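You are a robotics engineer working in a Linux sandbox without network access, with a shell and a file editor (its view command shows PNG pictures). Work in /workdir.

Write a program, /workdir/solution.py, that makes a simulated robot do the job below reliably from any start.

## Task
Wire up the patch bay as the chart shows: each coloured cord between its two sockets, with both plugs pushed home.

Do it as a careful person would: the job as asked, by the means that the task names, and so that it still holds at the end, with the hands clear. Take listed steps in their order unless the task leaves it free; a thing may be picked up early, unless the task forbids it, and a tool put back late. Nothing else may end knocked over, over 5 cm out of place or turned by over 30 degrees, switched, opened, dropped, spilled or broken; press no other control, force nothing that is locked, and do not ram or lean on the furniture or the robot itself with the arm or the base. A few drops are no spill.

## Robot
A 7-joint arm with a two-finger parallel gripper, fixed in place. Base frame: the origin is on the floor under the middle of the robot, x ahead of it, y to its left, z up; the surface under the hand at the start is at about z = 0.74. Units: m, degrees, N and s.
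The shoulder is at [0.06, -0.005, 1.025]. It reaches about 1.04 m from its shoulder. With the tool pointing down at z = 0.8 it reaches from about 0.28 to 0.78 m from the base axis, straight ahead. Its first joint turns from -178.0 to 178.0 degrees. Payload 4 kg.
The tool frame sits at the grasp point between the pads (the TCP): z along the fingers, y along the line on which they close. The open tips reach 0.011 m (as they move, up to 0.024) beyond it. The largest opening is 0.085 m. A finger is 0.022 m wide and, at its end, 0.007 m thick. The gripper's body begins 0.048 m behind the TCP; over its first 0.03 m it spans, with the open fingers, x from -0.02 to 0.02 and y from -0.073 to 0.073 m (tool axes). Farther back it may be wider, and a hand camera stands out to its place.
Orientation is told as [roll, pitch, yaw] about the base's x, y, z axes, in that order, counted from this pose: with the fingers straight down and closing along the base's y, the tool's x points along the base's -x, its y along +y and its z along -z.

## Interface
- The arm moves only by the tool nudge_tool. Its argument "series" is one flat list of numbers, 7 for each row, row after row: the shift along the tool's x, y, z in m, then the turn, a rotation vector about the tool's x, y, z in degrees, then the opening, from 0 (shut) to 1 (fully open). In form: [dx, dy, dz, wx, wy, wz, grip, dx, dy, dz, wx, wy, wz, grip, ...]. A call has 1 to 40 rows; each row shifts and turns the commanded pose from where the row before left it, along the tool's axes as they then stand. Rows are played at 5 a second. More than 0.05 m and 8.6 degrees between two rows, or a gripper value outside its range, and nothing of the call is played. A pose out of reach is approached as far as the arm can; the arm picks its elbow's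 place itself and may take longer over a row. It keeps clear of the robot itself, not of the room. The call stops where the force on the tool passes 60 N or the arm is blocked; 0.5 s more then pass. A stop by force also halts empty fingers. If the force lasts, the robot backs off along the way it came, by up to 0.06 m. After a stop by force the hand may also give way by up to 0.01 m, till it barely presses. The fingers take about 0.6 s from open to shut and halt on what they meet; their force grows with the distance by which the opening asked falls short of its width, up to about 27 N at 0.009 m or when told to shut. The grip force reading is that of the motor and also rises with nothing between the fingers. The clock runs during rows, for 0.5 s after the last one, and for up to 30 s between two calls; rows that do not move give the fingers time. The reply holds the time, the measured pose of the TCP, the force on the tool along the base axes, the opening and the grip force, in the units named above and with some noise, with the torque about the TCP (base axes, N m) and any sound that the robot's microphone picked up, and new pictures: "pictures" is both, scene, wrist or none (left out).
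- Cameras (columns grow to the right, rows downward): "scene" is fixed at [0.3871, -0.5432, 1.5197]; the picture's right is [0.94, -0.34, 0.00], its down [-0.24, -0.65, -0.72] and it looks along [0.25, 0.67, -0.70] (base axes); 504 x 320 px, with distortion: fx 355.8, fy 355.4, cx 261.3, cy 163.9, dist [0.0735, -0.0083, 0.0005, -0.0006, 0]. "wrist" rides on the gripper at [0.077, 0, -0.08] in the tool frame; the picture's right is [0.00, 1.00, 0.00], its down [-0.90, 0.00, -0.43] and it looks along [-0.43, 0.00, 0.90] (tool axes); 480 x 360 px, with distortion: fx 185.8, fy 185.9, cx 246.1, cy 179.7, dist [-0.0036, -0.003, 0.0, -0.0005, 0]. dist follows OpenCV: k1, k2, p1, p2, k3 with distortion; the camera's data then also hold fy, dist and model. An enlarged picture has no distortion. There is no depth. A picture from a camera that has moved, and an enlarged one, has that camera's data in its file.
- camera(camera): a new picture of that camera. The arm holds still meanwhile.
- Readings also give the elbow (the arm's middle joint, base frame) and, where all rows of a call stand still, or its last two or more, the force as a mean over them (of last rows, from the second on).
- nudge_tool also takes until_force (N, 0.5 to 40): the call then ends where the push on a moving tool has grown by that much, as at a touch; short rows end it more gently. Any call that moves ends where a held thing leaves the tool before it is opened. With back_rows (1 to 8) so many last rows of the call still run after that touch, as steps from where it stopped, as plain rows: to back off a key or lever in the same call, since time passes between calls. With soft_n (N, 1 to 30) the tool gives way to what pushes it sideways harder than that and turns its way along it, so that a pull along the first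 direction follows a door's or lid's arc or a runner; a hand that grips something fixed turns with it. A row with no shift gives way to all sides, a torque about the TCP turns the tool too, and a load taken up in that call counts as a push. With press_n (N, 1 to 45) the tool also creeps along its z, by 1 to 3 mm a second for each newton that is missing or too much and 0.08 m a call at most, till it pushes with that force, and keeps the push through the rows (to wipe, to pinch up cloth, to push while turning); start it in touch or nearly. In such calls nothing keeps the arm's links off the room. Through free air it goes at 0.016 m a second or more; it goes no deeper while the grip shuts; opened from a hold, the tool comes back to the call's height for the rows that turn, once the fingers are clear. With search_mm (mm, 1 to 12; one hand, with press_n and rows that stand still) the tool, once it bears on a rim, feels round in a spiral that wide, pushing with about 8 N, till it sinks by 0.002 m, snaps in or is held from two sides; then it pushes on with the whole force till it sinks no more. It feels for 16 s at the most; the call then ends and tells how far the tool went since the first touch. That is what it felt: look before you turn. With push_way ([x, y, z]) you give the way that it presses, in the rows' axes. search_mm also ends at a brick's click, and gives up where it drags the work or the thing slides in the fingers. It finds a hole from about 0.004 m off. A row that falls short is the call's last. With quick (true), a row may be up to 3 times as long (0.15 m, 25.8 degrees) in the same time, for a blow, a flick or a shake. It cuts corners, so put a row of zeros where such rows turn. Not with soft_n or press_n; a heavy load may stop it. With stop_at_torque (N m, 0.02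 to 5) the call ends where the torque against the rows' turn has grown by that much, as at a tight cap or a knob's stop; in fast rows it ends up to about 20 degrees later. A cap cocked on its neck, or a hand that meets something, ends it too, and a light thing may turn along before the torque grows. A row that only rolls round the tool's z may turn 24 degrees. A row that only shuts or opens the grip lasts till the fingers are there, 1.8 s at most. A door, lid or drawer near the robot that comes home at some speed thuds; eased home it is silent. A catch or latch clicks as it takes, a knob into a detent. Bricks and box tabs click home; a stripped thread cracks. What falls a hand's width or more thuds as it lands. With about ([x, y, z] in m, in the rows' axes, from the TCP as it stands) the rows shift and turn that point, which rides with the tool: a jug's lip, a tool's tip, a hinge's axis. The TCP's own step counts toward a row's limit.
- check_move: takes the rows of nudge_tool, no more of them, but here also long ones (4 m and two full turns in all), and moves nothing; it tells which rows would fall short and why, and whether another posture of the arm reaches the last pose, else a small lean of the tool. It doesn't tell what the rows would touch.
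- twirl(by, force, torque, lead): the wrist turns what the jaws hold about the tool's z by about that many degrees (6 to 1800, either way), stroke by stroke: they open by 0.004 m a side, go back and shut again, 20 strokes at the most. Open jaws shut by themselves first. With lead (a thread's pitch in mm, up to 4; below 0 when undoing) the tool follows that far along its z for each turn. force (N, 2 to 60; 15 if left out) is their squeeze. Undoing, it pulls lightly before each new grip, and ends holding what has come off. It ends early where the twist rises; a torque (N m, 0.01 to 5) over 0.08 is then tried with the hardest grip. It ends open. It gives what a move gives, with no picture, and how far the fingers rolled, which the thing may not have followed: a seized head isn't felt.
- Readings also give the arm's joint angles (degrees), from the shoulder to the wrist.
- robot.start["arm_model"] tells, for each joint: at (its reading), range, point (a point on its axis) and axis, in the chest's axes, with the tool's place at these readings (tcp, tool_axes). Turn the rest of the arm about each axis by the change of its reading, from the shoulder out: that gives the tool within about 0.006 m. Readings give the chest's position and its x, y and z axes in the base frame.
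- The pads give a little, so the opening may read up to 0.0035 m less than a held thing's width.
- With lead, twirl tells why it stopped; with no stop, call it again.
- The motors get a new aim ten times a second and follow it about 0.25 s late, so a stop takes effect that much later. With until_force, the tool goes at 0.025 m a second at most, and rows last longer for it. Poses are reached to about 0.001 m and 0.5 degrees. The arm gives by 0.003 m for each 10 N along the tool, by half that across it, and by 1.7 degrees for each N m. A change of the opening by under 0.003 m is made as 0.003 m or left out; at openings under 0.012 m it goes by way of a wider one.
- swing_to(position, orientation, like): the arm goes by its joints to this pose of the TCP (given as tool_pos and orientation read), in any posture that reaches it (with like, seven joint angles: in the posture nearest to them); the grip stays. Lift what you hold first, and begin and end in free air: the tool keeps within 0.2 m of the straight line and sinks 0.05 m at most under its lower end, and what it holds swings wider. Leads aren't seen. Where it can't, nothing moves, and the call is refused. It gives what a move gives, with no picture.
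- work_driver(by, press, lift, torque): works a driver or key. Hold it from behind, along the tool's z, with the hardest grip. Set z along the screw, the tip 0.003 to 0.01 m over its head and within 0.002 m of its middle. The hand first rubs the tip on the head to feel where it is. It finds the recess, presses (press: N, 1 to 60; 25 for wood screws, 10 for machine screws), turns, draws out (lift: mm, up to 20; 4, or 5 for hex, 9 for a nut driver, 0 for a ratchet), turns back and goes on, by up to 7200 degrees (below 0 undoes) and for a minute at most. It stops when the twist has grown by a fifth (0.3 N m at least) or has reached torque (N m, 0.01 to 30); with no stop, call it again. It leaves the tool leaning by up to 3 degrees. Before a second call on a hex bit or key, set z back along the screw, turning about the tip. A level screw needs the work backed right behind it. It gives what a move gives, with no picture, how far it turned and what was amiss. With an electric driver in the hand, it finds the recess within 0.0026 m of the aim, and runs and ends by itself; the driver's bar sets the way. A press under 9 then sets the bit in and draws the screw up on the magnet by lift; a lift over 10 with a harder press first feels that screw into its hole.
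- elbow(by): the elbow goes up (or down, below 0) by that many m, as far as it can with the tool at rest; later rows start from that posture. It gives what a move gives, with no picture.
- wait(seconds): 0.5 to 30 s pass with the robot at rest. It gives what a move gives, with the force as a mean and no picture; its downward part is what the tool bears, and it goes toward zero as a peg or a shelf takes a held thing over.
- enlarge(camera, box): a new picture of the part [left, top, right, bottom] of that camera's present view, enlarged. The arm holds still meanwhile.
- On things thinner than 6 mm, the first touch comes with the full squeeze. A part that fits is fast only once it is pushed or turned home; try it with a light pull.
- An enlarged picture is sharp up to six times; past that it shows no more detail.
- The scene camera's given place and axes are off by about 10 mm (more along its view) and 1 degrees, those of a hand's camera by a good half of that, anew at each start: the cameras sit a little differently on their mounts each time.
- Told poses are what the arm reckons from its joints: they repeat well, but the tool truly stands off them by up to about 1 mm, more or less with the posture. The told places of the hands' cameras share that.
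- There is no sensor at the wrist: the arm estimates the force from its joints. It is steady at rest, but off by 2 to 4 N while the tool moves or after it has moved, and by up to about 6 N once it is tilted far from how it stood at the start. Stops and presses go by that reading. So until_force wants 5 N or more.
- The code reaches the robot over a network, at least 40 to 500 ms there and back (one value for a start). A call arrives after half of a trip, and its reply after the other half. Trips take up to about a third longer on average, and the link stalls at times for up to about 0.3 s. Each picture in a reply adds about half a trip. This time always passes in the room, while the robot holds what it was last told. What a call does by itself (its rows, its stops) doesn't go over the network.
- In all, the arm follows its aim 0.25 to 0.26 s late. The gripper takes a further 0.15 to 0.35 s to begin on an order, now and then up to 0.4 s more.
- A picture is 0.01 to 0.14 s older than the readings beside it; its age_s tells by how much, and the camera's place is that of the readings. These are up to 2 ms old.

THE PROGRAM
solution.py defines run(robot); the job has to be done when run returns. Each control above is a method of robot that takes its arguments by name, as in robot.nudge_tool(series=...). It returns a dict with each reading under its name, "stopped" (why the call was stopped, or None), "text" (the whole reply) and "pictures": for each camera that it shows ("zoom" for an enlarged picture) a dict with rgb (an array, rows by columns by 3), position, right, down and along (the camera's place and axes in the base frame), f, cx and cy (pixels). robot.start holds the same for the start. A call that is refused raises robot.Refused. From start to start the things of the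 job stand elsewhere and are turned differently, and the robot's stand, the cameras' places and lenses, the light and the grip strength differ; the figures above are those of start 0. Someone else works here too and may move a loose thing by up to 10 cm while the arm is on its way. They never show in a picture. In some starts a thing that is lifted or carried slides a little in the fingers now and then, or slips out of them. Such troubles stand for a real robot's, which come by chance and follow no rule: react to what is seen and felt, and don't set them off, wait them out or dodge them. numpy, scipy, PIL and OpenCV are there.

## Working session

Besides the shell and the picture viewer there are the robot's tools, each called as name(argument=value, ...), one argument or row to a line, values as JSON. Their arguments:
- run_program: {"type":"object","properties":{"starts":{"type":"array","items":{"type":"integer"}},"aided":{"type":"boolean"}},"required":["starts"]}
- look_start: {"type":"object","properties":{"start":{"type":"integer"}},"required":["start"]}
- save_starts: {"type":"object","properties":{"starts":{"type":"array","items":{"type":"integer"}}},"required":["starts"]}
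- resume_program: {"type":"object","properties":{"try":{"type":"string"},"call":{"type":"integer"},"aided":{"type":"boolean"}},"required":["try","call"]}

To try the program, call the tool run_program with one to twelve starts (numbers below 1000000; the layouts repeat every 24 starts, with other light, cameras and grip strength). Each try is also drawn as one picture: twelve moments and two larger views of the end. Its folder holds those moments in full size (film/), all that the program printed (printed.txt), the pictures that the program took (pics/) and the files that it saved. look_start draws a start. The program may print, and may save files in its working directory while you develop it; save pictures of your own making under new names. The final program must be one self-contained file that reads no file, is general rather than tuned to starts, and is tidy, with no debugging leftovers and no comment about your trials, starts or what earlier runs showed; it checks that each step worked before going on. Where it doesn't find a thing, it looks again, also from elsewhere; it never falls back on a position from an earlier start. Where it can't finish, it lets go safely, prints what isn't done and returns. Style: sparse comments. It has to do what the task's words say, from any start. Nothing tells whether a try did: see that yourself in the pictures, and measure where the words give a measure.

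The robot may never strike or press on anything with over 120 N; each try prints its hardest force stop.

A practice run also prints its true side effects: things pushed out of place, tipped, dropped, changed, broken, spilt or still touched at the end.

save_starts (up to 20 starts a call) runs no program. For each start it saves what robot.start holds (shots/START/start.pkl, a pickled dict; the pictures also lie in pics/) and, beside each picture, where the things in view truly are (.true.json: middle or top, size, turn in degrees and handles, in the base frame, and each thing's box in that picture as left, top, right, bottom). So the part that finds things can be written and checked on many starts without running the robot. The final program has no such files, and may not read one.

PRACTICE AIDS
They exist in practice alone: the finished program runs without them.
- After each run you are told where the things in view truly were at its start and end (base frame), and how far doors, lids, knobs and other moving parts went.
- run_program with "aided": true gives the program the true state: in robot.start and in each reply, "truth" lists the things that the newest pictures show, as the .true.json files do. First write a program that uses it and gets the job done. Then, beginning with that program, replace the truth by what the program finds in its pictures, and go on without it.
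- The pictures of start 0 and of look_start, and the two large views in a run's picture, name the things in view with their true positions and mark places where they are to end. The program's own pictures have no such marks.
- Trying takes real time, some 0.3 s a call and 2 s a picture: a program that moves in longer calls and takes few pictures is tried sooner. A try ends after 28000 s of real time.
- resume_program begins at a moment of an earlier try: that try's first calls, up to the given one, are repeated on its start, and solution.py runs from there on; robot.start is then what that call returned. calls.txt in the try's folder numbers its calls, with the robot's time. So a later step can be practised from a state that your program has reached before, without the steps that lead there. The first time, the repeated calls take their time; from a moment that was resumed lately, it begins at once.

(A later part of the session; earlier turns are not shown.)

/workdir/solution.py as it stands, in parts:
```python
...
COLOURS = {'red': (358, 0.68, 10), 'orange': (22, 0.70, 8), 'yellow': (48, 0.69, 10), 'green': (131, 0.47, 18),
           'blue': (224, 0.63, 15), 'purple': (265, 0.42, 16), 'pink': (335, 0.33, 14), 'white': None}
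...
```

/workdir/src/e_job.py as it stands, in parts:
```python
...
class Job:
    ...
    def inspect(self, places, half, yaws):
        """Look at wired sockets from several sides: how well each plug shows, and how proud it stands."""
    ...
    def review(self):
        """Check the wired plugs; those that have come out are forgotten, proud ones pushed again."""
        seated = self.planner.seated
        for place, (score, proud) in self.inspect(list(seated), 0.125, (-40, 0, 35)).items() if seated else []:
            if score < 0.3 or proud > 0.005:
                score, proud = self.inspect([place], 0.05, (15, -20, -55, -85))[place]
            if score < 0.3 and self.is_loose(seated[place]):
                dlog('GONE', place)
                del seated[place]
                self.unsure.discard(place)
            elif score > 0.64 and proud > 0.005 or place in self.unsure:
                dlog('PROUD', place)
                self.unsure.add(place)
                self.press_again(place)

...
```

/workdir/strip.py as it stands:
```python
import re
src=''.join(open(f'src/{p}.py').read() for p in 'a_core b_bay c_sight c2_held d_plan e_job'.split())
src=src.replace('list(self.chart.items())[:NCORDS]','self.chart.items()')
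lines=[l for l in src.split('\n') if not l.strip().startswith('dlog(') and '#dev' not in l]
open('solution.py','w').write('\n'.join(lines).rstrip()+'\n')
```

View /workdir/v/a.png

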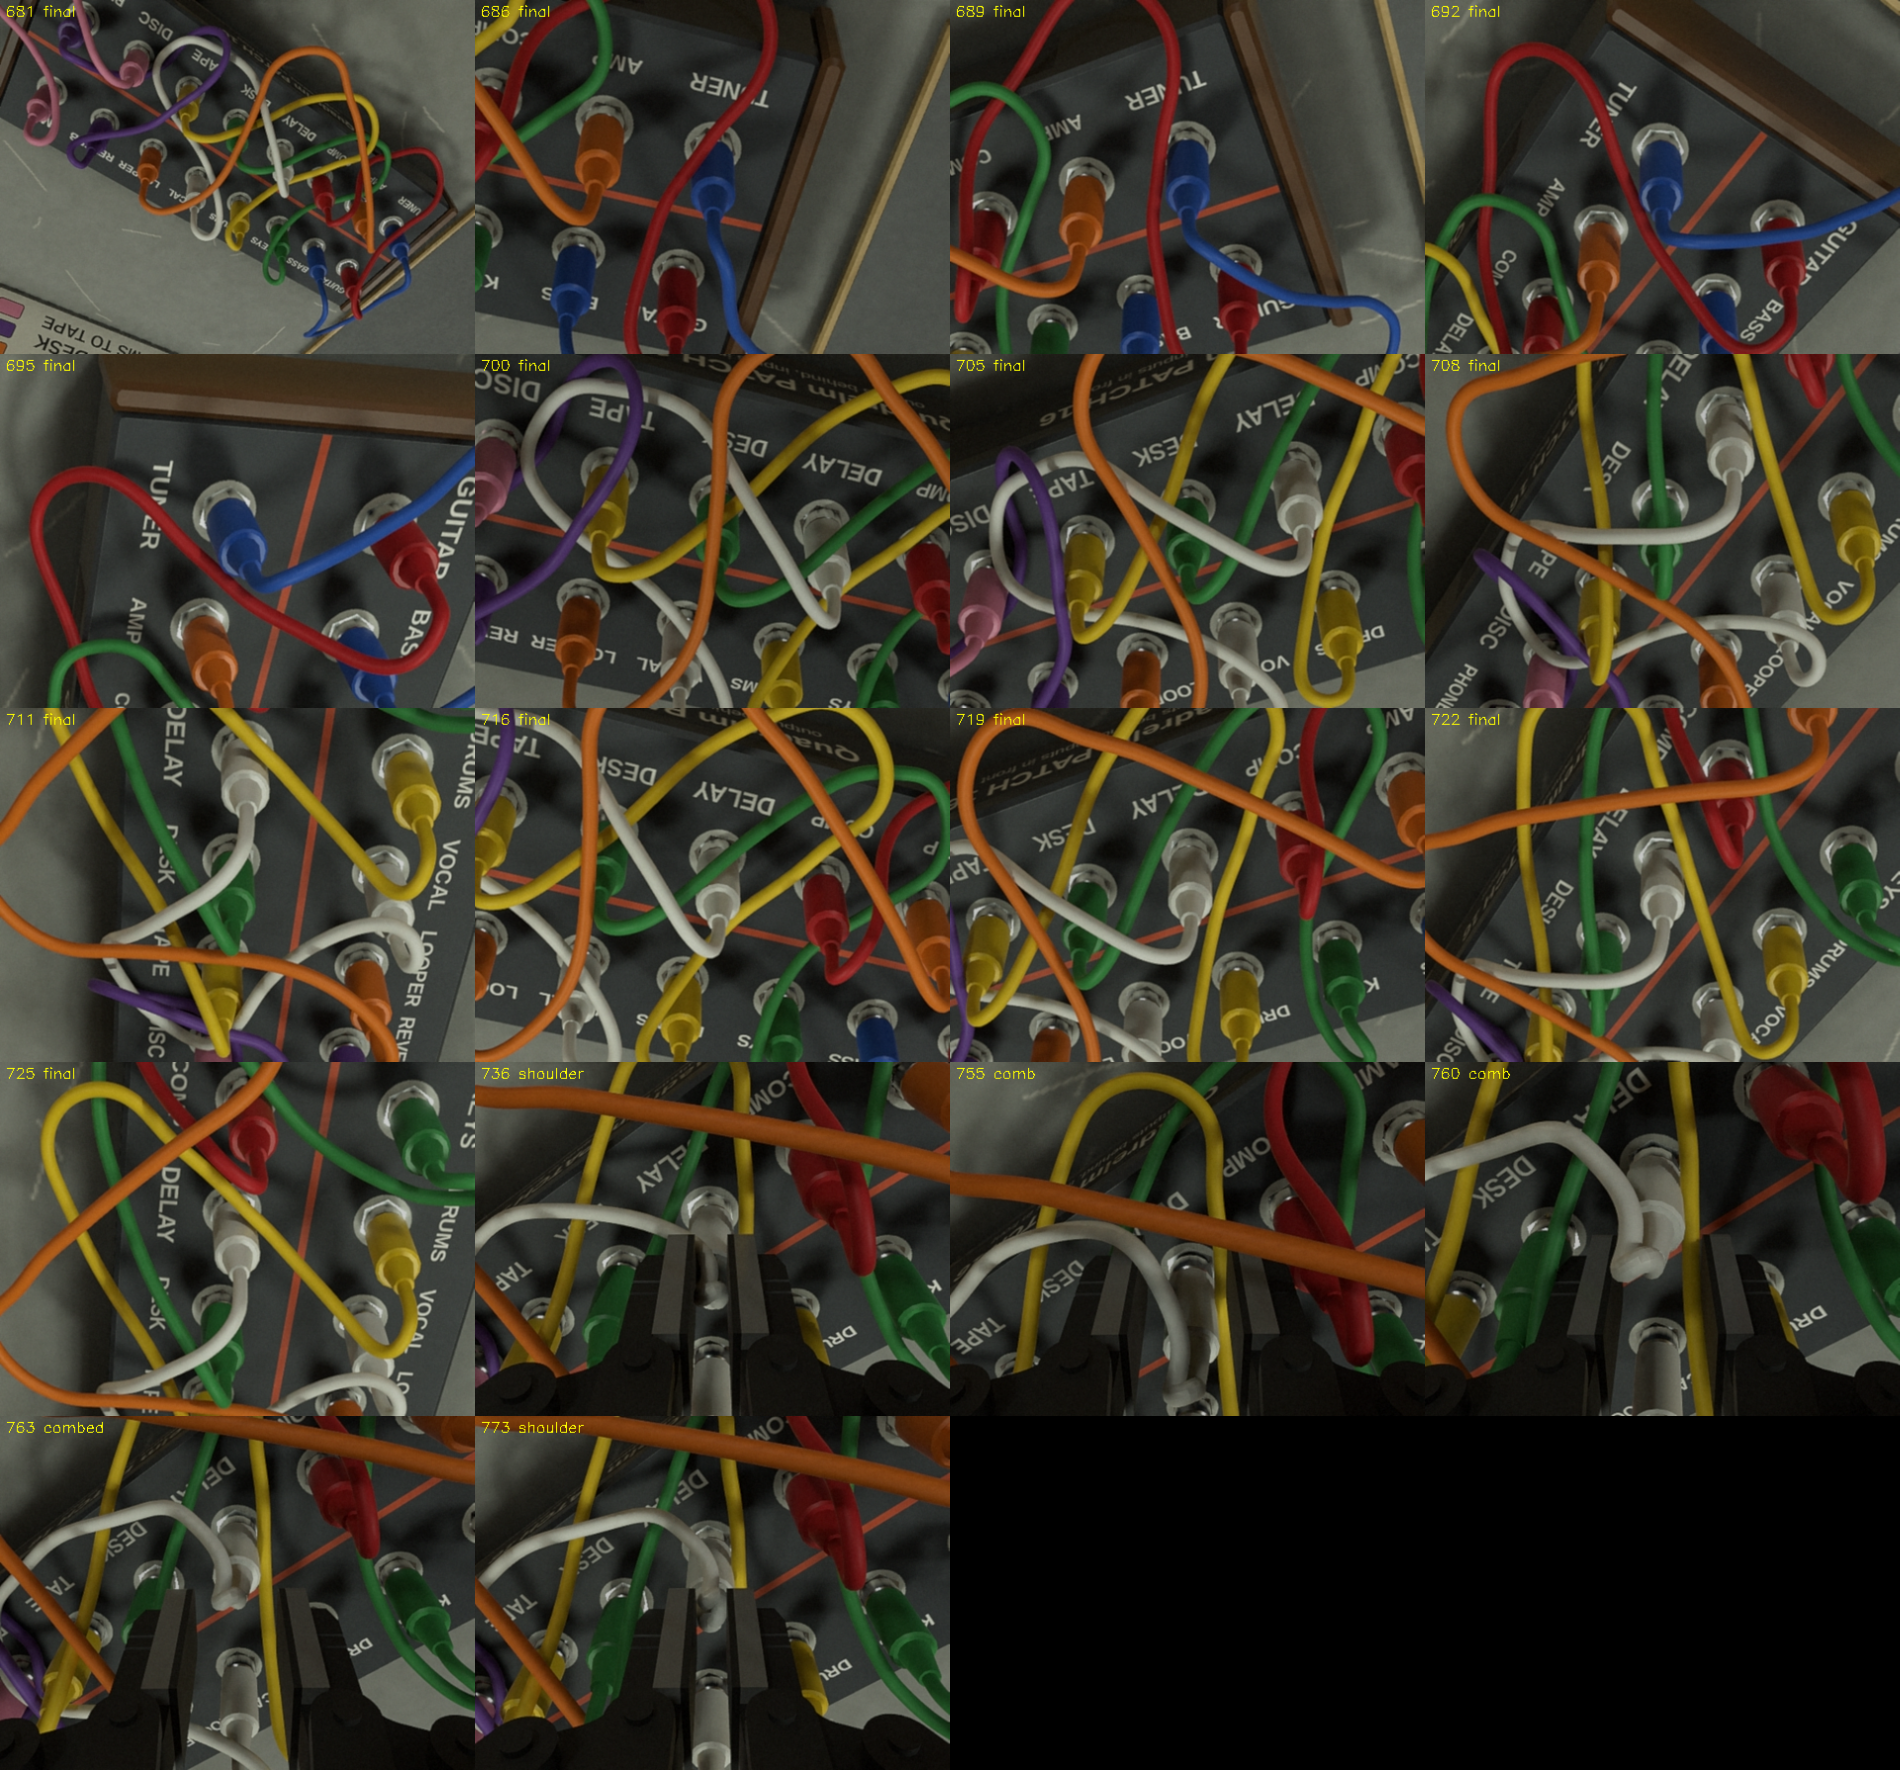

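```bash
cd /workdir; for f in runs/*/log.txt; do if grep -qE "^(PROUD|GONE)" $f; then echo "== $f"; grep -E -B1 "^(PROUD|GONE)" $f | grep -vE "^--" | cut -c1-60 | head -6; fi; done 2>/dev/null | head -90; grep -n "def standing" -A22 src/c_sight.py src/c2_held.py; grep -n "COLOURS" -A4 src/*.py | head -40
```

```text
== runs/013_start0/log.txt
FINAL {(0, 2): (0.49, 2.0), (0, 0): (0.69, 3.0), (1, 1): (0.
PROUD (0, 2)
== runs/013_start23/log.txt
FINAL {(0, 2): (0.65, 2.0), (1, 0): (0.55, 1.0), (0, 0): (0.
PROUD (0, 2)
== runs/013_start4/log.txt
FINAL {(0, 2): (0.61, 2.0), (1, 0): (0.65, 1.0), (0, 0): (0.
PROUD (0, 2)
FINAL {(1, 1): (0.42, 9.1)}
PROUD (1, 1)
== runs/014_start25/log.txt
FINAL {(0, 4): (0.74, 1.0)}
PROUD (0, 3)
FINAL {(0, 2): (0.68, 0.5), (1, 0): (0.76, 1.5), (0, 0): (0.
PROUD (0, 3)
FINAL {(0, 2): (0.69, 1.0), (1, 0): (0.75, 1.5), (0, 0): (0.
PROUD (0, 3)
== runs/014_start27/log.txt
FINAL {(0, 3): (0.63, 8.0)}
PROUD (0, 3)
FINAL {(1, 4): (0.52, 14.0)}
PROUD (1, 4)
== runs/014_start31/log.txt
FINAL {(1, 4): (0.5, 9.0)}
PROUD (1, 4)
== runs/014_start34/log.txt
FINAL {(0, 5): (0.59, 7.0)}
PROUD (0, 5)
  #1277 nu t=2954 p=[578, 178, 980] o=[0, 0, 53] F=[1, 2, 0]
PROUD (0, 3)
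FINAL {(0, 5): (0.67, 1.0)}
PROUD (0, 5)
== runs/014_start35/log.txt
pair 0.57[264, 130, 16]-169/0  err [233.8, 156.7, -21.9] 90 
GONE (1, 4)
== runs/014_start36/log.txt
FINAL {(0, 1): (0.75, 4.0)}
PROUD (0, 1)
== runs/014_start37/log.txt
FINAL {(0, 4): (0.56, 6.9)}
PROUD (0, 4)
== runs/014_start39/log.txt
FINAL {(0, 1): (0.77, 4.5)}
PROUD (0, 1)
FINAL {(0, 1): (0.77, 4.0)}
PROUD (0, 1)
FINAL {(0, 1): (0.77, 4.5)}
PROUD (0, 1)
== runs/023_start28/log.txt
FINAL {(1, 4): (0.47, 10.5)}
PROUD (1, 4)
== runs/023_start40/log.txt
FINAL {(1, 4): (0.46, 5.5)}
PROUD (1, 4)
== runs/023_start45/log.txt
FINAL {(0, 3): (0.62, 8.0)}
PROUD (0, 3)
FINAL {(1, 4): (0.51, 7.0)}
PROUD (1, 4)
FINAL {(0, 2): (0.57, 2.0), (1, 0): (0.74, 1.0), (0, 0): (0.
PROUD (0, 3)
== runs/028_start56/log.txt
pair  
PROUD (0, 6)
== runs/028_start59/log.txt
FINAL {(0, 3): (0.71, 11.5)}
PROUD (0, 3)
FINAL {(0, 0): (0.76, 1.0)}
PROUD (0, 3)
FINAL {(0, 0): (0.76, -0.5)}
PROUD (0, 3)
src/c_sight.py:232:def standing(sights, home):
src/c_sight.py-233-    """How well the best picture shows a plug upright in a socket, and the least it stands proud in a good one."""
src/c_sight.py-234-    lifts = np.arange(-0.003, 0.0225, 0.001)
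src/c_sight.py-235-    shifts = np.array([[x, y, 0] for x in (-0.001, 0, 0.001) for y in (-0.001, 0, 0.001)])
src/c_sight.py-236-    centres = home.centre + lifts[:, None, None] * UP + shifts
src/c_sight.py-237-    scores = np.array([sight.match(centres, np.broadcast_to(home.axis, centres.shape)).max(1) for sight in sights])
src/c_sight.py-238-    proud = [lifts[own >= 0.9 * own.max()].mean() for own in scores if own.max() >= 0.55 * scores.max()]
src/c_sight.py-239-    return float(scores.max()), float(min(proud))
src/c_sight.py:5:COLOURS = {'red': (358, 0.68, 10), 'orange': (22, 0.70, 8), 'yellow': (48, 0.69, 10), 'green': (131, 0.47, 18),
src/c_sight.py-6-           'blue': (224, 0.63, 15), 'purple': (265, 0.42, 16), 'pink': (335, 0.33, 14), 'white': None}
src/c_sight.py-7-
src/c_sight.py-8-
src/c_sight.py-9-class Plug:
--
src/c_sight.py:49:    if COLOURS[colour]:
src/c_sight.py:50:        own_hue, own_saturation, spread = COLOURS[colour]
src/c_sight.py-51-        like = ramp(np.abs(wrap(hue - own_hue)) / leeway, 1.5 * spread, 0.7 * spread) * ramp(value, 0.08, 0.2)
src/c_sight.py-52-        like *= ramp(saturation / own_saturation, 0.4, 0.8) * ramp(saturation / own_saturation / leeway, 2.0, 1.6)
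src/c_sight.py-53-    else:
src/c_sight.py-54-        shrink = min(1.0, 5 / width)
--
src/c_sight.py:206:    for colour in COLOURS:
src/c_sight.py-207-        like, found = likeness(view, grey, colour, size), []
src/c_sight.py-208-        for u, v, radius in blobs(like, 0.2 * size, 0.9 * size)[:40]:
src/c_sight.py-209-            around = np.array([u, v]) + (1.5 * radius + 2.5) * ring
src/c_sight.py-210-            dark = (view.sample(value, around) < 0.8 * value[int(v), int(u)]) & (view.sample(saturation, around) < 0.3)
--
src/e_job.py:131:            for colour in COLOURS:
src/e_job.py-132-                found = [plug for plug in self.plugs_in([view], colour, target) if not self.bay.covers(plug.centre)]
src/e_job.py-133-                score = sum(plug.score for plug in found[:2])
src/e_job.py-134-                if score > best.get(colour, 0):
src/e_job.py-135-                    best[colour], self.hints[colour] = score, np.mean([plug.centre for plug in found[:2]], 0)
```

```bash
cd /workdir; sed -n 1,135p src/c_sight.py; d=runs/028_start56; grep -nE "^(FINAL|PROUD|SHOULDER|COMB eased|==|pushed|TROUBLE|UNPLUG|MISSED|GONE)" $d/log.txt | cut -c1-120 | tail -48
```

```text
# ---------------------------------------------------------------- plugs and chart in pictures

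# Hue, saturation and spread of hue, with the table's grey as neutral.
COLOURS = {'red': (358, 0.68, 10), 'orange': (22, 0.70, 8), 'yellow': (48, 0.69, 10), 'green': (131, 0.47, 18),
           'blue': (224, 0.63, 15), 'purple': (265, 0.42, 16), 'pink': (335, 0.33, 14), 'white': None}


class Plug:
    """A plug by the middle of its barrel and the direction of its tip."""

    def __init__(self, centre, axis, score=1.0):
        self.centre, self.axis, self.score = np.array(centre, float), unit(axis), score

    def at(self, along):
        return self.centre + along * self.axis

    def in_tool(self, p, R):
        return Plug((self.centre - p) @ R, self.axis @ R, self.score)

    def in_room(self, p, R):
        return Plug(p + R @ self.centre, R @ self.axis, self.score)

    def balls(self):
        outline = ((46, 3.2), (38, 3.2), (30, 3.2), (22, 3.2), (13, 7), (7, 7.3), (0, 7.3), (-7, 7.3), (-13, 5.5),
                   (-21, 4), (-28, 3))
        return np.array([[*self.at(along / 1000), radius / 1000] for along, radius in outline])


def underside(centre, axis):
    rise, reach = axis[..., 2], np.hypot(axis[..., 0], axis[..., 1])
    return centre[..., 2] + np.minimum(-BARREL_END * np.abs(rise) - BARREL * reach, (TO_TIP - SHAFT) * rise - SHAFT)


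def ramp(x, zero, one):
    return np.clip((x - zero) / (one - zero), 0, 1)


def tints(rgb):
    a, b = rgb[..., 0] - (rgb[..., 1] + rgb[..., 2]) / 2, (rgb[..., 1] - rgb[..., 2]) * 0.866
    value = rgb.max(-1) + 1e-3
    return np.degrees(np.arctan2(b, a)), np.hypot(a, b) / value, value


def likeness(view, grey, colour, width, leeway=1):
    """How much each pixel looks like the colour, for things about `width` pixels wide."""
    rgb = cv2.GaussianBlur((view.rgb / grey).astype(np.float32), (0, 0), max(0.6, width / 30))
    hue, saturation, value = tints(rgb)
    if COLOURS[colour]:
        own_hue, own_saturation, spread = COLOURS[colour]
        like = ramp(np.abs(wrap(hue - own_hue)) / leeway, 1.5 * spread, 0.7 * spread) * ramp(value, 0.08, 0.2)
        like *= ramp(saturation / own_saturation, 0.4, 0.8) * ramp(saturation / own_saturation / leeway, 2.0, 1.6)
    else:
        shrink = min(1.0, 5 / width)
        small = cv2.resize(np.uint8(np.clip(value * 100, 0, 255)), None, fx=shrink, fy=shrink,
                           interpolation=cv2.INTER_AREA)
        ground = cv2.resize(cv2.medianBlur(small, 23), (view.width, view.height)) / 100 + 1e-3
        like = ramp(value / ground, 1.06, 1.25) * ramp(value * leeway, 0.45, 0.75)
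        like *= ramp(saturation / leeway, 0.24, 0.14)
    return cv2.GaussianBlur(like.astype(np.float32), (0, 0), max(0.5, width / 22))


def blobs(like, least, most):
    """Middles and radii of the thickest patches, thickest first."""
    room = cv2.GaussianBlur(cv2.distanceTransform(np.uint8(like > 0.45), cv2.DIST_L2, 5), (0, 0), least / 2)
    peak = (room >= cv2.dilate(room, np.ones((3, 3), np.uint8))) & (room > least) & (room < most)
    found = []
    for v, u in sorted(zip(*np.nonzero(peak)), key=lambda at: -room[at]):
        if all(np.hypot(u - other[0], v - other[1]) > 1.6 * other[2] for other in found):
            found.append((u, v, room[v, u]))
    return np.array(found, float).reshape(-1, 3)


def arc(along, radius, angles):
    return [(along, radius * np.sin(np.radians(a)), radius * np.cos(np.radians(a))) for a in angles]


# Points (along, across, towards the camera; mm) on a plug's barrel, beside it, on its metal and on its tail.
PATTERN = [[point for along in (-11.5, -6, 0, 6, 12) for point in arc(along, 7.3, (-56, -27, 0, 27, 56))],
           [(along, side * across, 0) for side in (1, -1) for along, across in
            ((-9, 8.6), (0, 8.6), (9, 8.6), (-9, 11), (0, 11), (9, 11), (-16.5, 7), (-21, 7))],
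           arc(15.2, 6.7, (-55, -25, 25, 55)) + arc(18, 6.7, (-45, 45))
           + [(26, 4.5, 0), (26, -4.5, 0), (42, 0, 3), (54, 0, 0)],
           [(-16.5, 0, 4.5), (-20, 0, 4), (-24, 0, 3), (-30, 0, 2.3)]]
PATTERN_POINTS = np.concatenate(PATTERN) / 1000
PATTERN_PARTS = np.repeat(np.diag([1 / len(part) for part in PATTERN]), [len(part) for part in PATTERN], 0)


class Sight:
    """One picture, searched for plugs of one colour that lie about as far away as `near`."""

    def __init__(self, view, grey, colour, near, leeway=1):
        self.view = view
        self.width = 2 * BARREL * view.f[0] / max(view.depth(near), 0.05)
        self.like = likeness(view, grey, colour, self.width, leeway)

    def spots(self):
        return blobs(self.like, 0.23 * self.width, 0.95 * self.width)[:30, :2]

    def match(self, centres, axes):
        across = unit(np.cross(axes, centres - self.view.origin))
        frames = np.stack([axes, across, np.cross(axes, across)], -2)
        uv = self.view.project(centres[..., None, :] + PATTERN_POINTS @ frames)
        barrel, beside, metal, tail = np.moveaxis(self.view.sample(self.like, uv) @ PATTERN_PARTS, -1, 0)
        seen = self.view.shows(uv[..., :len(PATTERN[0]), :]).mean(-1)
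        return seen * barrel * (1 - 0.7 * beside) * (1 - 0.7 * metal) * (0.55 + 0.45 * tail)


def climb(score, spread, rounds=9, samples=160):
    """The offsets near zero that score best, found by sampling ever more narrowly."""
    random = np.random.default_rng(0)
    best, cover = np.zeros(len(spread)), np.diag(np.square(spread))
    for _ in range(rounds):
        tries = best + random.standard_normal((samples, len(best))) @ np.linalg.cholesky(cover).T
        tries[0] = best
        good = tries[np.argsort(-score(tries))[:samples // 8]]
        best, cover = good.mean(0), 0.3 * cover + np.cov(good.T)
    return best


def fit_plug(sights, guess, bay, free=True):
    """Refine a plug's pose; unless free, its height and slope stay as they are."""
    side = unit(np.cross(UP, guess.axis) + 1e-6 * EX)
    rise = np.cross(guess.axis, side)

    def pose(x):
        x = x * [1, 1, free, 1, free]
        return guess.centre + x[..., :3], unit(guess.axis + x[..., 3:4] * side + x[..., 4:] * rise)

    def match(centres, axes):
        return np.mean([sight.match(centres, axes) for sight in sights], 0)

    def score(x):
        centres, axes = pose(x)
        gaps = underside(centres, axes)[:, None] - bay.floors(centres)
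99:pushed [ 0.  -3.2 -1. ] 0 snap
104:== red (1, 0) twin (0, 2) laid False
144:pushed [-0.2 -1.1 -1.7] 35 snap
151:SHOULDER touch [-0.1  0.2 -0.7] 0.0087 True
153:SHOULDER pushed [-0.1  0.2 -0.8] 0.0087 
160:== blue (0, 0) twin None laid False
180:== blue (0, 0) twin None laid True
214:pushed [-0.6  0.3 -0.9] 25 snap
219:== blue (1, 1) twin (0, 0) laid False
247:== blue (1, 1) twin (0, 0) laid True
270:== blue (1, 1) twin (0, 0) laid True
305:pushed [ 0.3 -1.4 -1.2] 25 snap
310:== green (0, 4) twin None laid False
330:== green (0, 4) twin None laid True
366:pushed [-0.  -0.4 -1.6] 25 snap
371:== green (1, 2) twin (0, 4) laid False
412:pushed [ 0.7 -0.8 -1.6] 25 snap
417:== yellow (0, 5) twin None laid False
437:== yellow (0, 5) twin None laid True
472:pushed [-0.9 -2.3 -1.7] 25 snap
477:== yellow (1, 3) twin (0, 5) laid False
513:pushed [ 0.3  0.8 -1.6] 0 snap
518:== white (0, 3) twin None laid False
538:== white (0, 3) twin None laid True
575:pushed [ 0.1  2.8 -1.4] 0 snap
581:== white (1, 4) twin (0, 3) laid False
622:pushed [-0.4 -0.2 -1.4] 25 snap
627:== orange (0, 1) twin None laid False
647:== orange (0, 1) twin None laid True
684:pushed [ 0.5  0.7 -1.1] 0 snap
690:== orange (1, 5) twin (0, 1) laid False
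731:pushed [-0.6 -0.8 -0.8] 25 snap
736:== purple (0, 7) twin None laid False
756:== purple (0, 7) twin None laid True
792:pushed [-0.9 -1.1 -1.5] 25 snap
797:== purple (1, 6) twin (0, 7) laid False
836:pushed [-0.7  0.5 -0.8] 25 snap
841:== pink (0, 6) twin None laid False
861:== pink (0, 6) twin None laid True
898:pushed [-0.6  0.1 -1.6] 35 snap
904:== pink (1, 7) twin (0, 6) laid False
940:pushed [-0.3 -1.8 -0.7] 0 snap
962:FINAL {(0, 2): (0.78, 0.5), (1, 0): (0.79, 0.0), (0, 0): (0.57, 11.0), (1, 1): (0.81, 1.0), (0, 4): (0.59, 3.0), (1,
981:FINAL {(0, 0): (0.77, 1.5)}
1002:FINAL {(1, 4): (0.22, -1.0)}
1068:PROUD (0, 6)
1075:SHOULDER touch [ 2.   0.8 18.9] 0.0095 True
1079:SHOULDER pushed [-2.3  0.9 -0.2] 0.0091 
```

```bash
cd /workdir; python3 - <<'E'
p='src/e_job.py'; s=open(p).read()
old="""            if score < 0.3 or proud > 0.005:
                score, proud = self.inspect([place], 0.05, (15, -20, -55, -85))[place]
"""
new="""            tinted = bool(COLOURS[seated[place]])  # shade on a white barrel hides how high it stands
            if score < 0.3 or tinted and proud > 0.005:
                score, proud = self.inspect([place], 0.05, (15, -20, -55, -85))[place]
"""
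assert old in s; s=s.replace(old,new)
old="elif score > 0.64 and proud > 0.005 or place in self.unsure:"
assert old in s; s=s.replace(old,"elif tinted and score > 0.64 and proud > 0.005 or place in self.unsure:")
s=s.replace("  # shade on a white barrel hides how high it stands","  # a white barrel shows too faintly to tell its height")
open(p,'w').write(s)
E
python3 strip.py; python3 -m py_compile solution.py; rm -rf __pycache__; wc -l solution.py; grep -nE "dlog|#dev|snap\(|Spy|NCORDS|open\(|truth|pickle" solution.py; awk 'length>120' solution.py | wc -l; grep -n "#" solution.py; python3 -m pyflakes solution.py 2>&1 | head; cp solution.py solution_029.py; cp -r src src_029
```

```text
1766 solution.py
0
15:# Sizes of the parts, in metres.
24:YIELD = 0.00055  # how far the arm gives for each newton
34:# ---------------------------------------------------------------- geometry
98:# ---------------------------------------------------------------- arm, camera and hand
421:# ---------------------------------------------------------------- the bay
579:# ---------------------------------------------------------------- plugs and chart in pictures
581:# Hue, saturation and spread of hue, with the table's grey as neutral.
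655:# Points (along, across, towards the camera; mm) on a plug's barrel, beside it, on its metal and on its tail.
819:# A plug's edges (mm): bows round it, from the tip and the black ring backwards, and stretches of its sides.
868:# ---------------------------------------------------------------- grasps and paths
1083:            # The cord leaves the hand opposite its lean: best towards its other end, and away from the lane.
1091:                    # Turning late keeps the hand's back out of the loops that hang over the bay's front.
1195:# ---------------------------------------------------------------- the job
1209:    # ---- looking
1378:    # ---- handling
1656:    # ---- the cords
1723:            tinted = bool(COLOURS[seated[place]])  # a white barrel shows too faintly to tell its height
python3.13: No module named pyflakes
```

```bash
cd /workdir; cat src/b_bay.py | sed -n 1,158p; cat src/d_plan.py
```

```text
# ---------------------------------------------------------------- the bay

class Bay:
    """Socket (row, column): row 0 is the front row, column 0 the leftmost."""

    GRID = np.array([[(row - 0.5) * ROW_GAP, (3.5 - col) * PITCH, 0.0] for row in (0, 1) for col in range(8)])

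    def __init__(self, centre, yaw):
        self.centre, self.yaw = np.array(centre, float), float(yaw)
        self.axes = turn(UP, yaw)
        self.table = self.centre[2] - BAY_HEIGHT

    def at(self, x, y, z=0.0):
        return self.centre + self.axes @ [x, y, z]

    def local(self, points):
        return (points - self.centre) @ self.axes

    def covers(self, points):
        return (np.abs(self.local(points)[..., :2]) < BAY_HALF).all(-1)

    def hides(self, point, eye):
        rise = self.centre[2] - point[2]
        return rise > 0 and self.covers(point + (eye - point) * rise / (eye[2] - point[2]))

    def floors(self, points):
        """The heights on which a thing at these points may lie, lowest first."""
        return self.table + np.where(self.covers(points)[..., None], BAY_HEIGHT, [0, MAT_HEIGHT])

    def discs(self):
        return self.centre + self.GRID @ self.axes.T

    def socket(self, place):
        return self.discs()[8 * place[0] + place[1]] + NUT_HEIGHT * UP


def bright_discs(view, level):
    """Pixel centres of round, light patches of a socket's size on a dark ground."""
    grey = cv2.resize(view.rgb.min(2), None, fx=3, fy=3, interpolation=cv2.INTER_CUBIC)
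    middle = np.percentile(grey, 60)
    found = []
    for gain in (1.0, 0.85, 1.15, 0.7, 1.35, 1.6):
        mask = (grey > min(gain * middle, 240)).astype(np.uint8)
        for line in cv2.findContours(mask, cv2.RETR_LIST, cv2.CHAIN_APPROX_NONE)[0]:
            area = -cv2.contourArea(line, True)
            if area < 120 or len(line) > 900:
                continue
            centre, (a, b), _ = cv2.fitEllipse(line)
            if not a > 0.3 * b or abs(area / (np.pi * a * b / 4) - 1) > 0.04:
                continue
            rim = view.on_level((line[::4, 0] - 1) / 3, level)[:, :2]
            radii = np.linalg.norm(rim - rim.mean(0), axis=1)
            uv = (np.array(centre) - 1) / 3
            if 0.0075 < radii.mean() < 0.0125 and radii.std() < 0.13 * radii.mean() \
                    and all(norm(uv - other) > a / 6 for other in found):
                found.append(uv)
    return np.array(found).reshape(-1, 2)


def match_grid(points, least):
    """The bay whose sockets best explain points on its top, or None."""
    best, best_score = None, least - 0.5
    xy, grid = points[:, :2], Bay.GRID[:, :2]
    for i, j in zip(*np.nonzero(xy[:, None, 1] > xy[None, :, 1])):
        along = xy[i] - xy[j]
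        steps = round(norm(along) / PITCH)
        if not 2 <= steps <= 4 or abs(norm(along) / steps / PITCH - 1) > 0.1:
            continue
        c, s = along[[1, 0]] / (steps * PITCH)
        shape = grid @ np.array([[c, -s], [s, c]])
        guess = xy[i] + shape[None] - shape[:, None]
        gaps = np.linalg.norm(guess[:, :, None] - xy, axis=-1).min(2)
        scores = np.clip(1.3 - gaps / 0.008, 0, 1).sum(1)
        k = scores.argmax()
        if scores[k] > best_score:
            best_score = scores[k]
            best = Bay([*guess[k].mean(0), points[0, 2]], -np.degrees(np.arctan2(s, c)))
    return best


def pair_discs(view, discs, bay, reach):
    if not len(discs):
        return np.zeros(0, int), discs
    gaps = np.linalg.norm(bay.discs()[:, None] - view.on_level(discs, bay.centre[2]), axis=2)
    hit = np.nonzero(gaps.min(1) < reach)[0]
    return hit, discs[gaps.argmin(1)[hit]]


def calibrate(views, bay):
    """Fit the camera's mount and the bay's place to several views of the sockets."""
    discs = [bright_discs(view, bay.centre[2]) for view in views]
    x = np.r_[np.zeros(6), bay.centre, bay.yaw]

    def misses(x, pairs):
        model = Bay(x[6:9], x[9]).discs()
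        out = [x[:3] / 0.05, x[3:6] / 0.1]
        for view, (hit, uv) in zip(views, pairs):
            view.correct(x[:6])
            out.append((view.project(model[hit]) - uv).ravel() * views[0].f[0] / view.f[0])
        return np.concatenate(out)

    pairs = []
    for view, seen in zip(views, discs):
        view.correct(x[:6])
        own = match_grid(view.on_level(seen, bay.centre[2]), 12) if len(seen) else None
        agrees = own is not None and norm(own.centre - bay.centre) < 0.03
        pairs.append(pair_discs(view, seen, own, 0.008 if agrees else 0) if own else pair_discs(view, seen, bay, 0))
    for reach in (0.004, 0.002, 0.002):
        fit = least_squares(misses, x, args=(pairs,), loss='soft_l1', f_scale=0.4, x_scale='jac')
        x = fit.x
        misses(x, pairs)
        bay = Bay(x[6:9], x[9])
        pairs = [pair_discs(view, seen, bay, reach) for view, seen in zip(views, discs)]
    return x[:6], bay, sum(len(hit) >= 10 for hit, _ in pairs), float(np.median(np.abs(fit.fun)))


def markings(view, bay, half, step):
    """The light markings around the bay as seen from straight above, and where they could be seen."""
    x, y = np.meshgrid(*[np.arange(-n, n + 1) * step for n in np.round(half / step)], indexing='ij')
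    points = bay.centre + x[..., None] * bay.axes[:, 0] + y[..., None] * bay.axes[:, 1]
    uv = view.project(points).astype(np.float32)
    light = np.log(cv2.remap(view.rgb.min(2).astype(np.float32), uv, None, cv2.INTER_LINEAR) + 25)
    seen = cv2.erode(np.uint8(view.shows(uv) & (view.depth(points) > 0.05)), np.ones((9, 9), np.uint8))
    detail = cv2.GaussianBlur(light, (0, 0), 0.0012 / step) - cv2.GaussianBlur(light, (0, 0), 0.004 / step)
    return np.tanh(detail / 0.15) * seen, np.float32(seen)


class Panel:
    """Remembers how the bay's top looks, to find it again when its sockets are covered."""

    def __init__(self, views, bay):
        self.looks = {}
        for step in (0.001, 0.002):
            marks, seen = np.sum([markings(view, bay, BAY_HALF - 0.002, step) for view in views], 0)
            self.looks[step] = marks / np.maximum(seen, 1)

    def search(self, view, bay, reach, turns, step):
        look, found = self.looks[step], []
        for yaw in turns:
            turned = Bay(bay.centre, bay.yaw + yaw)
            marks = markings(view, turned, BAY_HALF - 0.002 + reach, step)[0]
            scores = cv2.matchTemplate(marks, look, cv2.TM_CCORR) / np.sum(look * look)
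            at = np.unravel_index(scores.argmax(), scores.shape)
            shift = (at - (np.array(scores.shape) - 1) / 2) * step
            found.append((float(scores[at]), Bay(turned.at(*shift), turned.yaw)))
        return max(found, key=lambda item: item[0])

    def find(self, view, bay):
        """Where the bay stands now, and how well the picture shows it."""
        fine = np.arange(-1.5, 1.6, 0.5)
        score, here = self.search(view, bay, 0.004, fine, 0.001)
        if score < 0.45:
            rough = self.search(view, bay, 0.13, np.arange(-40, 41, 2), 0.002)[1]
            far_score, far = self.search(view, rough, 0.004, fine, 0.001)
            if far_score > 1.2 * score:
                return far_score, far
        return score, here

# ---------------------------------------------------------------- grasps and paths

RELEASE, HOVER = 0.021, 0.042
FIRST_END, SECOND_END = 0.195, 0.13
Part = namedtuple('Part', 'along radius opening price')
BY_BARREL = Part(0, BARREL, 0.027, 0)
IN_A_CORNER = Part(0, BARREL, 0.02, 0.5), Part(0.033, SHAFT, 0.015, 0.5), Part(-0.04, 0.003, 0.018, 1)
Grasp = namedtuple('Grasp', 'cost p R opening part held')
Plan = namedtuple('Plan', 'cost grasp way path')


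def hand_boxes(opening):
    """The hand's half at positive y, as boxes (low corner, high corner) in the tool frame."""
    g = opening / 2
    return np.array([[(-PAD_HALF, g, PAD_START), (PAD_HALF, g + 0.007, PAD_END)],
                     [(-PAD_HALF, g, PAD_START), (PAD_HALF, g + 0.014, 0.010)],
                     [(-0.0135, g, -0.024), (0.0135, g + 0.024, -0.011)],
                     [(-0.0195, g - 0.002, -0.048), (0.0195, g + 0.033, -0.022)],
                     [(-0.0195, -0.066, -0.078), (0.0195, 0.066, -0.046)],
                     [(-0.037, -0.038, -0.15), (0.037, 0.038, -0.068)],
                     [(-0.058, -0.015, -0.12), (-0.037, 0.015, -0.08)],
                     [(0.04, -0.017, -0.12), (0.088, 0.017, -0.082)],
                     [(0.088, -0.017, -0.12), (0.102, 0.017, -0.098)],
                     [(0.0, -0.048, -0.17), (0.075, 0.048, -0.138)],
                     [(-0.045, -0.045, -0.36), (0.045, 0.045, -0.15)]])


def box_distance(points, low, high):
    out = np.maximum(low - points, points - high)
    return np.linalg.norm(np.maximum(out, 0), axis=-1) + np.minimum(out.max(-1), 0)


def box_corners(boxes):
    picks = np.array(list(np.ndindex(2, 2, 2)))
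    corners = boxes[:, picks, [0, 1, 2]].reshape(-1, 3)
    return np.concatenate([corners, corners * [1, -1, 1]])


def ball_gaps(p, R, opening, balls):
    boxes = hand_boxes(opening)
    points = (balls[:, :3] - p) @ R
    points[:, 1] = np.abs(points[:, 1])
    return box_distance(points[:, None], boxes[:, 0], boxes[:, 1]).min(1) - balls[:, 3]


def upright(held, closing):
    """The tool's axes that point a held plug straight down, the fingers closing along a bearing."""
    t, y = unit(held.axis * [1, 0, 1]), heading(closing)
    return np.column_stack([-UP, y, np.cross(-UP, y)]) @ np.array([t, EY, np.cross(t, EY)])


def holding(held, centre, R):
    return centre - R @ held.centre, R


def pad_offset(tilt, depth):
    """Where the TCP stands, along and above a plug's axis, for pads that reach `depth` past it."""
    s, c = np.sin(np.radians(tilt)), np.cos(np.radians(tilt))
    above = PAD_END * c + PAD_HALF * abs(s) - depth
    along = np.linspace(-0.05, 0.05, 201)
    x, z = along * c - above * s, along * s + above * c
    covered = along[(np.abs(x) <= PAD_HALF) & (z >= PAD_START) & (z <= PAD_END)]
    return -covered.mean() - 0.0015, above


class Planner:
    """Knows what stands around the bay, and finds grasps and paths that keep clear of it."""

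    def __init__(self, hand, bay):
        self.hand, self.arm, self.bay = hand, hand.arm, bay
        self.seated = {}
        self.chart = None
        self.failed, self.laid_at = [], []

    def lane(self, y, z, back=0.0):
        """A point in front of the bay; z is measured from the table."""
        return self.bay.at(-0.165 - back, y, z - BAY_HEIGHT)

    def plug_in(self, place):
        return Plug(self.bay.socket(place) + TO_COLLAR * UP, -UP)

    def obstacles(self, others=(), without=None):
        x, y = BAY_HALF
        rim = [(side * x, v) for side in (1, -1) for v in np.linspace(-y, y, 33)]
        rim += [(u, side * y) for side in (1, -1) for u in np.linspace(-x, x, 13)]
        plugs = [self.plug_in(place) for place in self.seated if place != without] + list(others)
        return np.concatenate([[[*self.bay.at(u, v), 0.0] for u, v in rim]] + [plug.balls() for plug in plugs])

    def arches(self):
        """Rough places of the cords that rise from seated plugs."""
        tops = [(colour, self.bay.socket(place)) for place, colour in self.seated.items()]
        balls = [[*(top + 0.08 * UP), 0.025] for _, top in tops]
        balls += [[*((a + b) / 2 + 0.11 * UP), 0.05] for k, (one, a) in enumerate(tops) for other, b in tops[:k]
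                  if one == other]
        return np.array(balls).reshape(-1, 4)

    def clearance(self, p, R, opening, balls, floor):
        corners = p + box_corners(hand_boxes(opening)) @ R.T
        gaps = [corners[:, 2].min() - floor + 0.003, ball_gaps(p, R, opening, balls).min(),
                box_distance(self.bay.local(corners), np.r_[-BAY_HALF, -0.1], np.r_[BAY_HALF, 0.0]).min()]
        if self.chart:
            middle, axes = self.chart
            gaps.append(box_distance((corners - middle) @ axes, [-0.2, -0.22, -0.1], [0.2, 0.12, 0.003]).min())
        return min(gaps)

    def behind_chart(self, point):
        across, _, before = (point - self.chart[0]) @ self.chart[1]
        return abs(across) < 0.19 and before < 0.005

    def free_air(self, p):
        return self.lane(np.clip(self.bay.local(p)[1], -0.2, 0.1), 0.33)

    def ways(self, path, enough=1.2):
        found = list(self.arm.ways_from(self.hand.q, path))
        if not any(way.cost < enough for way in found):
            found += self.arm.fresh_ways(path, self.free_air(path[0][0]))
        return sorted(found, key=lambda way: way.cost)

    def reachable(self, path):
        return self.arm.postures([p for p, _ in path], [R for _, R in path])[1].max(1).min() > 3

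    def floor_under(self, plug):
        floors = self.bay.floors(plug.centre)
        return floors[1] if underside(plug.centre, plug.axis) > floors[1] - 0.0045 else floors[0]

    def grasps(self, plug, others, tilts, part=BY_BARREL):
        """Clear grasps of a loose plug; a tilt leans the hand back over the plug's cord."""
        floor, balls = self.floor_under(plug), self.obstacles(others)
        gap = 0.0006 if floor == self.bay.table else 0.0013
        centre, slope = plug.at(part.along), abs(plug.axis[2])
        rolls = (0, 20, -20, 40, -40) if slope > 0.25 or part != BY_BARREL else (0, 12, -12)
        rolls = rolls if slope < 0.75 else range(-150, 181, 30)
        for skew, roll, (tilt, price) in product((0, 10, -10, 20, -20, 30, -30), rolls, tilts.items()):
            axis = turn(UP, skew) @ plug.axis
            above = np.cross(turn(axis, roll) @ unit(np.cross(axis, UP) + 1e-6 * EX), axis)
            s, c = np.sin(np.radians(tilt)), np.cos(np.radians(tilt))
            x, z = axis * c + above * s, axis * s - above * c
            opening = part.opening + 0.0002 * abs(skew)
            R = np.column_stack([x, np.cross(z, x), z])
            pads = box_corners(hand_boxes(opening)[:1]) @ R[2]
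            for depth in np.arange(0.011, 0.55 * part.radius, -0.0005):
                p = centre + np.array(pad_offset(tilt, depth)) @ [axis, above]
                if p[2] + pads.min() >= floor + gap:
                    break
            else:
                continue
            cost = part.price + price + 0.025 * (abs(skew) + abs(roll) * (1 - slope)) + 300 * max(0, 0.0065 - depth)
            for flip in (R, R * [-1, -1, 1]):
                room = min(self.clearance(p + rise * UP, flip, width, balls, floor)
                           for rise, width in ((0, 2 * part.radius), (0, opening), (0.02, opening), (0.04, opening)))
                if room > 0.001 and self.reachable([(p, flip)]):
                    again = sum(norm(p - old.p) < 0.02 and norm(log_rot(old.R.T @ flip)) < 0.25 for old in self.failed)
                    blind = self.hidden(plug, p + 0.035 * UP + flip @ CAMERA_AT)
                    yield Grasp(cost + 0.6 * ramp(room, 0.003, 0.001) + again + 0.5 * blind, p, flip, opening, part,
                                Plug(centre - part.along * axis, axis).in_tool(p, flip))

    def hidden(self, plug, eye):
        return any(self.bay.hides(plug.at(along) - BARREL * UP, eye) for along in (-BARREL_END, BARREL_END))

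    def approach(self, grasp):
        p, R = grasp.p, grasp.R
        return [self.arm.comfortable(np.array([*p[:2], HIGH]), R), (p + 0.07 * UP, R), (p + 0.035 * UP, R)]

    def choose(self, grasps, sequels):
        """The cheapest grasp after which the arm can also follow one of its sequels."""
        best, tried = None, 0
        for grasp in sorted(grasps, key=lambda grasp: grasp.cost):
            if tried > 40 or best and (grasp.cost > best.cost - 0.3 or tried > 10):
                break
            lifted = grasp.p + 0.04 * UP, grasp.R
            paths = sequels(grasp.held, *lifted)
            tried += bool(paths)
            for way in self.ways(self.approach(grasp), -1) if paths else []:
                q, room = self.arm.follow(way.end, [(grasp.p, grasp.R), lifted])
                spent = grasp.cost + way.cost + strain(room)
                cost, path = self.onward(q, paths, best.cost - spent if best else 20) if room > 3 else (0, None)
                if path:
                    best = Plan(spent + cost, grasp, way, path)
        return best

    def onward(self, q, paths, limit=20):
        best = None
        for cost, path in paths:
            if cost >= limit:
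                break
            room = self.arm.follow(q, path)[1]
            if room > 2 and cost + strain(room) < limit:
                limit, best = cost + strain(room), path
        return limit, best

    def shortlist(self, paths):
        return list(islice((item for item in sorted(paths, key=lambda item: item[0]) if self.reachable(item[1])), 10))

    def to_socket(self, place, twin, side, held, p, R):
        """Paths that turn a held plug upright and end with it home in a socket."""
        if held.axis[0] < 0:
            return []
        home, now = self.plug_in(place).centre, held.in_room(p, R)
        balls, arches = self.obstacles(without=place), self.arches()
        pitched = turn(np.cross(now.axis, -UP), angle(now.axis, -UP)) @ R
        start, column = self.bay.local(now.centre), self.bay.local(home)[1]
        in_front = place[0] == 0 and start[0] <= -0.07
        over = home + (0.08 if in_front else 0.17 if len(self.seated) > 1 else 0.11) * UP
        gate = self.bay.at(min(start[0], -0.1), (start[1] + 2 * column) / 3, over[2] - self.bay.centre[2])
        if start[0] > -0.07:
            gate = np.array([*now.centre[:2], over[2]])
        points = [now.centre + (gate - now.centre) * [share, share, np.sqrt(share)] for share in np.arange(1, 7) / 6]
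        points = [self.tethered(point, twin) for point in points + [over]]
        anchor = self.bay.socket(twin) if twin else self.lane(column + side * SECOND_END, 0)
        paths = []
        for closing in range(0, 360, 15):
            end = upright(held, closing + self.bay.yaw)
            room = self.room_over(*holding(held, home, end), balls)
            if room < 0.001:
                continue
            # The cord leaves the hand opposite its lean: best towards its other end, and away from the lane.
            out = unit(flat(end[:, 2]))
            cost = 2 * ramp(angle(out, flat(anchor - home)), 60, 140) + 0.3 * (1 - out @ self.bay.axes[:, 0])
            cost += 4 * np.maximum(-ball_gaps(*holding(held, home, end), RELEASE, arches), 0).sum()
            cost += ramp(room, 0.005, 0.001)
            short = wrap(bearing(end[:, 1]) - bearing(pitched[:, 1]))
            for yaw in (short, short - np.copysign(360, short)):
                if abs(yaw) < 230:
                    # Turning late keeps the hand's back out of the loops that hang over the bay's front.
                    path = [holding(held, point, blend(R, end, yaw, min(1, (k + 1) / 6), 2.5))
                            for k, point in enumerate(points)]
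                    path += [holding(held, home + rise * UP, end) for rise in (HOVER, 0)]
                    paths.append((cost + abs(yaw) / 200, path))
        return self.shortlist(paths)

    def room_over(self, p, R, balls):
        return min(self.clearance(p + rise * UP, R, RELEASE, balls, self.bay.table) for rise in (0, 0.015, 0.03))

    def shoulders(self, place, closings):
        """Clear poses whose fingertips rest on the shoulder of a plug that is home, the most upright first."""
        balls = self.obstacles(without=place)
        for tilt, closing in product(np.radians([90, 80, 70, 60]), closings):
            axis = np.array([np.cos(tilt), 0, np.sin(tilt)])
            held = Plug(PAD_END * UP + (BARREL_END + 0.005 / np.tan(tilt)) * axis, axis)
            pose = holding(held, self.plug_in(place).centre, upright(held, closing))
            if self.room_over(*pose, balls) > 0 and self.reachable([pose]):
                yield pose

    def tethered(self, point, twin):
        """The point, lowered as far as a cord from a seated twin asks for."""
        if twin is None:
            return point
        top = self.plug_in(twin).centre
        rise = np.sqrt(max(0.245 ** 2 - norm(flat(point - top)) ** 2, 0.06 ** 2))
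        return np.array([*point[:2], min(point[2], top[2] + rise)])

    def laid(self, held, p, R, way):
        """The tool's axes that lay a held plug level along a bearing, the two ways round, and its height."""
        t, y = held.in_room(p, R).axis, R[:, 1]
        side = unit(flat(y))
        level = np.cross(side, UP) * np.sign(np.cross(side, UP) @ t)
        t_held = unit(held.axis * [1, 0, 1])
        flat_R = np.column_stack([level, side, np.cross(level, side)]) @ np.array([t_held, EY, np.cross(t_held, EY)])
        short = wrap(way - bearing(level))
        lowest = (box_corners(hand_boxes(2 * BARREL)) - held.centre) @ flat_R[2]
        return turn(UP, short) @ flat_R, (short, short - np.copysign(360, short)), max(BARREL, -lowest.min()) + 0.002

    def to_lane(self, place, side, held, p, R):
        """Paths that lift a whole cord and lay it out in front of a socket, its second end to one side."""
        column, now = self.bay.local(self.bay.socket(place))[1], held.in_room(p, R)
        start = self.bay.local(now.centre)
        edge = self.bay.at(min(start[0], -0.15), start[1], 0.29)
        paths = []
        for trail, out, backs, price in ((side, FIRST_END, (0.035, 0), 0), (-side, SECOND_END, (0.01, 0.02), 0.3)):
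            y = column - trail * out
            end, yaws, height = self.laid(held, p, R, self.bay.yaw - 90 * trail)
            top = self.lane(y + trail * 0.33, 0.42, backs[0])
            for yaw in filter(lambda yaw: abs(yaw) < 275, yaws):
                path = [holding(held, now.centre + 0.17 * UP + 0.2 * flat(edge - now.centre), R)]
                path += [holding(held, edge + (top - edge) * k / 5, blend(R, end, yaw, k / 5)) for k in range(6)]
                path = [holding(held, now.centre + 0.05 * UP, R)] + [self.arm.comfortable(*pose) for pose in path]
                descent = (0.27, 0.35), (0.16, 0.25), (0.07, 0.13), (0.02, 0.05), (0, height + 0.01), (0, height)
                path += [holding(held, self.lane(y + trail * rest, z, np.interp(z, (0.05, 0.25), backs[::-1])), end)
                         for rest, z in descent]
                paths.append((price + abs(yaw) / 250, path))
        return self.shortlist(paths)

    def beside(self, twin, wanted, held, p, R):
        """Paths that lay the free plug of a half-wired cord where it is easy to take."""
        y, now = self.bay.local(self.bay.socket(twin))[1], held.in_room(p, R)
        start = self.bay.local(now.centre)
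        balls, paths = self.obstacles(), []
        for side, (slant, out, back) in product((-1, 1), ((0, 0.15, 0.01), (15, 0.15, 0.01), (20, 0.19, -0.02))):
            way = side * (90 - slant)
            end, yaws, height = self.laid(held, p, R, way + self.bay.yaw)
            goal = self.lane(y + side * (out - 0.05 * twin[0]), height, back)
            price = slant / 40 + (side != wanted) + 1.5 * sum(norm(flat(goal - old)) < 0.02 for old in self.laid_at)
            rise = 0.05 if start[0] < -0.09 else 0.17
            first = self.tethered(np.array([*now.centre[:2], max(now.centre[2], self.bay.table + rise)]), twin)
            last = goal - 0.02 * heading(way) + 0.04 * UP
            for yaw in yaws:
                path = [holding(held, first + (last - first) * [k / 5, k / 5, (k / 5) ** 3], blend(R, end, yaw, k / 5))
                        for k in range(6)] + [holding(held, goal + 0.01 * UP, end), holding(held, goal, end)]
                if abs(yaw) < 230 and all(self.clearance(*pose, 0.015, balls, self.bay.table) > 0 for pose in path[1:]):
                    paths.append((price + abs(yaw) / 200 + 2 * norm(goal - first), path))
        return self.shortlist(paths)

    def sideways(self, p, R, way):
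        """A pose to one side, fingers first, that draws the hand out of a loop of cord."""
        balls = self.obstacles()
        for reach, tilt in product((0.16, 0.12, 0.08), (30, 15, 0)):
            goal = p + reach * way, turn(np.cross(way, UP), tilt) @ R
            clear = self.clearance(*goal, RELEASE, balls, self.bay.table) > 0
            if clear and self.arm.follow(self.hand.q, [(p, R), goal])[1] > 0:
                return goal
        return p + 0.04 * way, R

    def stations(self, target, facing):
        """Pairs of poses from which the hand camera sees a target, the plainest first."""
        outward = unit(flat(target - self.arm.shoulder))
        options = []
        for lean, swerve, back in product((0, 18, 34), range(-135, 181, 45), (0.03, 0.09)):
            R = turn(np.cross(outward, UP), lean) @ turn(UP, facing + swerve - 180) @ DOWN
            p = eye_pose(target, 0.36, R, 16)
            p = p + R[:, 2] * min(0, (HIGH - p[2]) / R[2, 2])
            base = unit(flat(R[:, 1]))
            p = p - back * base * (base @ outward)
            poses = [(p + side * 0.1 * base, R) for side in (1, -1)]
            poses.sort(key=lambda pose: norm(pose[0] - self.hand.p))
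            options.append((lean / 25 + abs(swerve) / 150 + 4 * back, poses))
        return self.shortlist(options)
```

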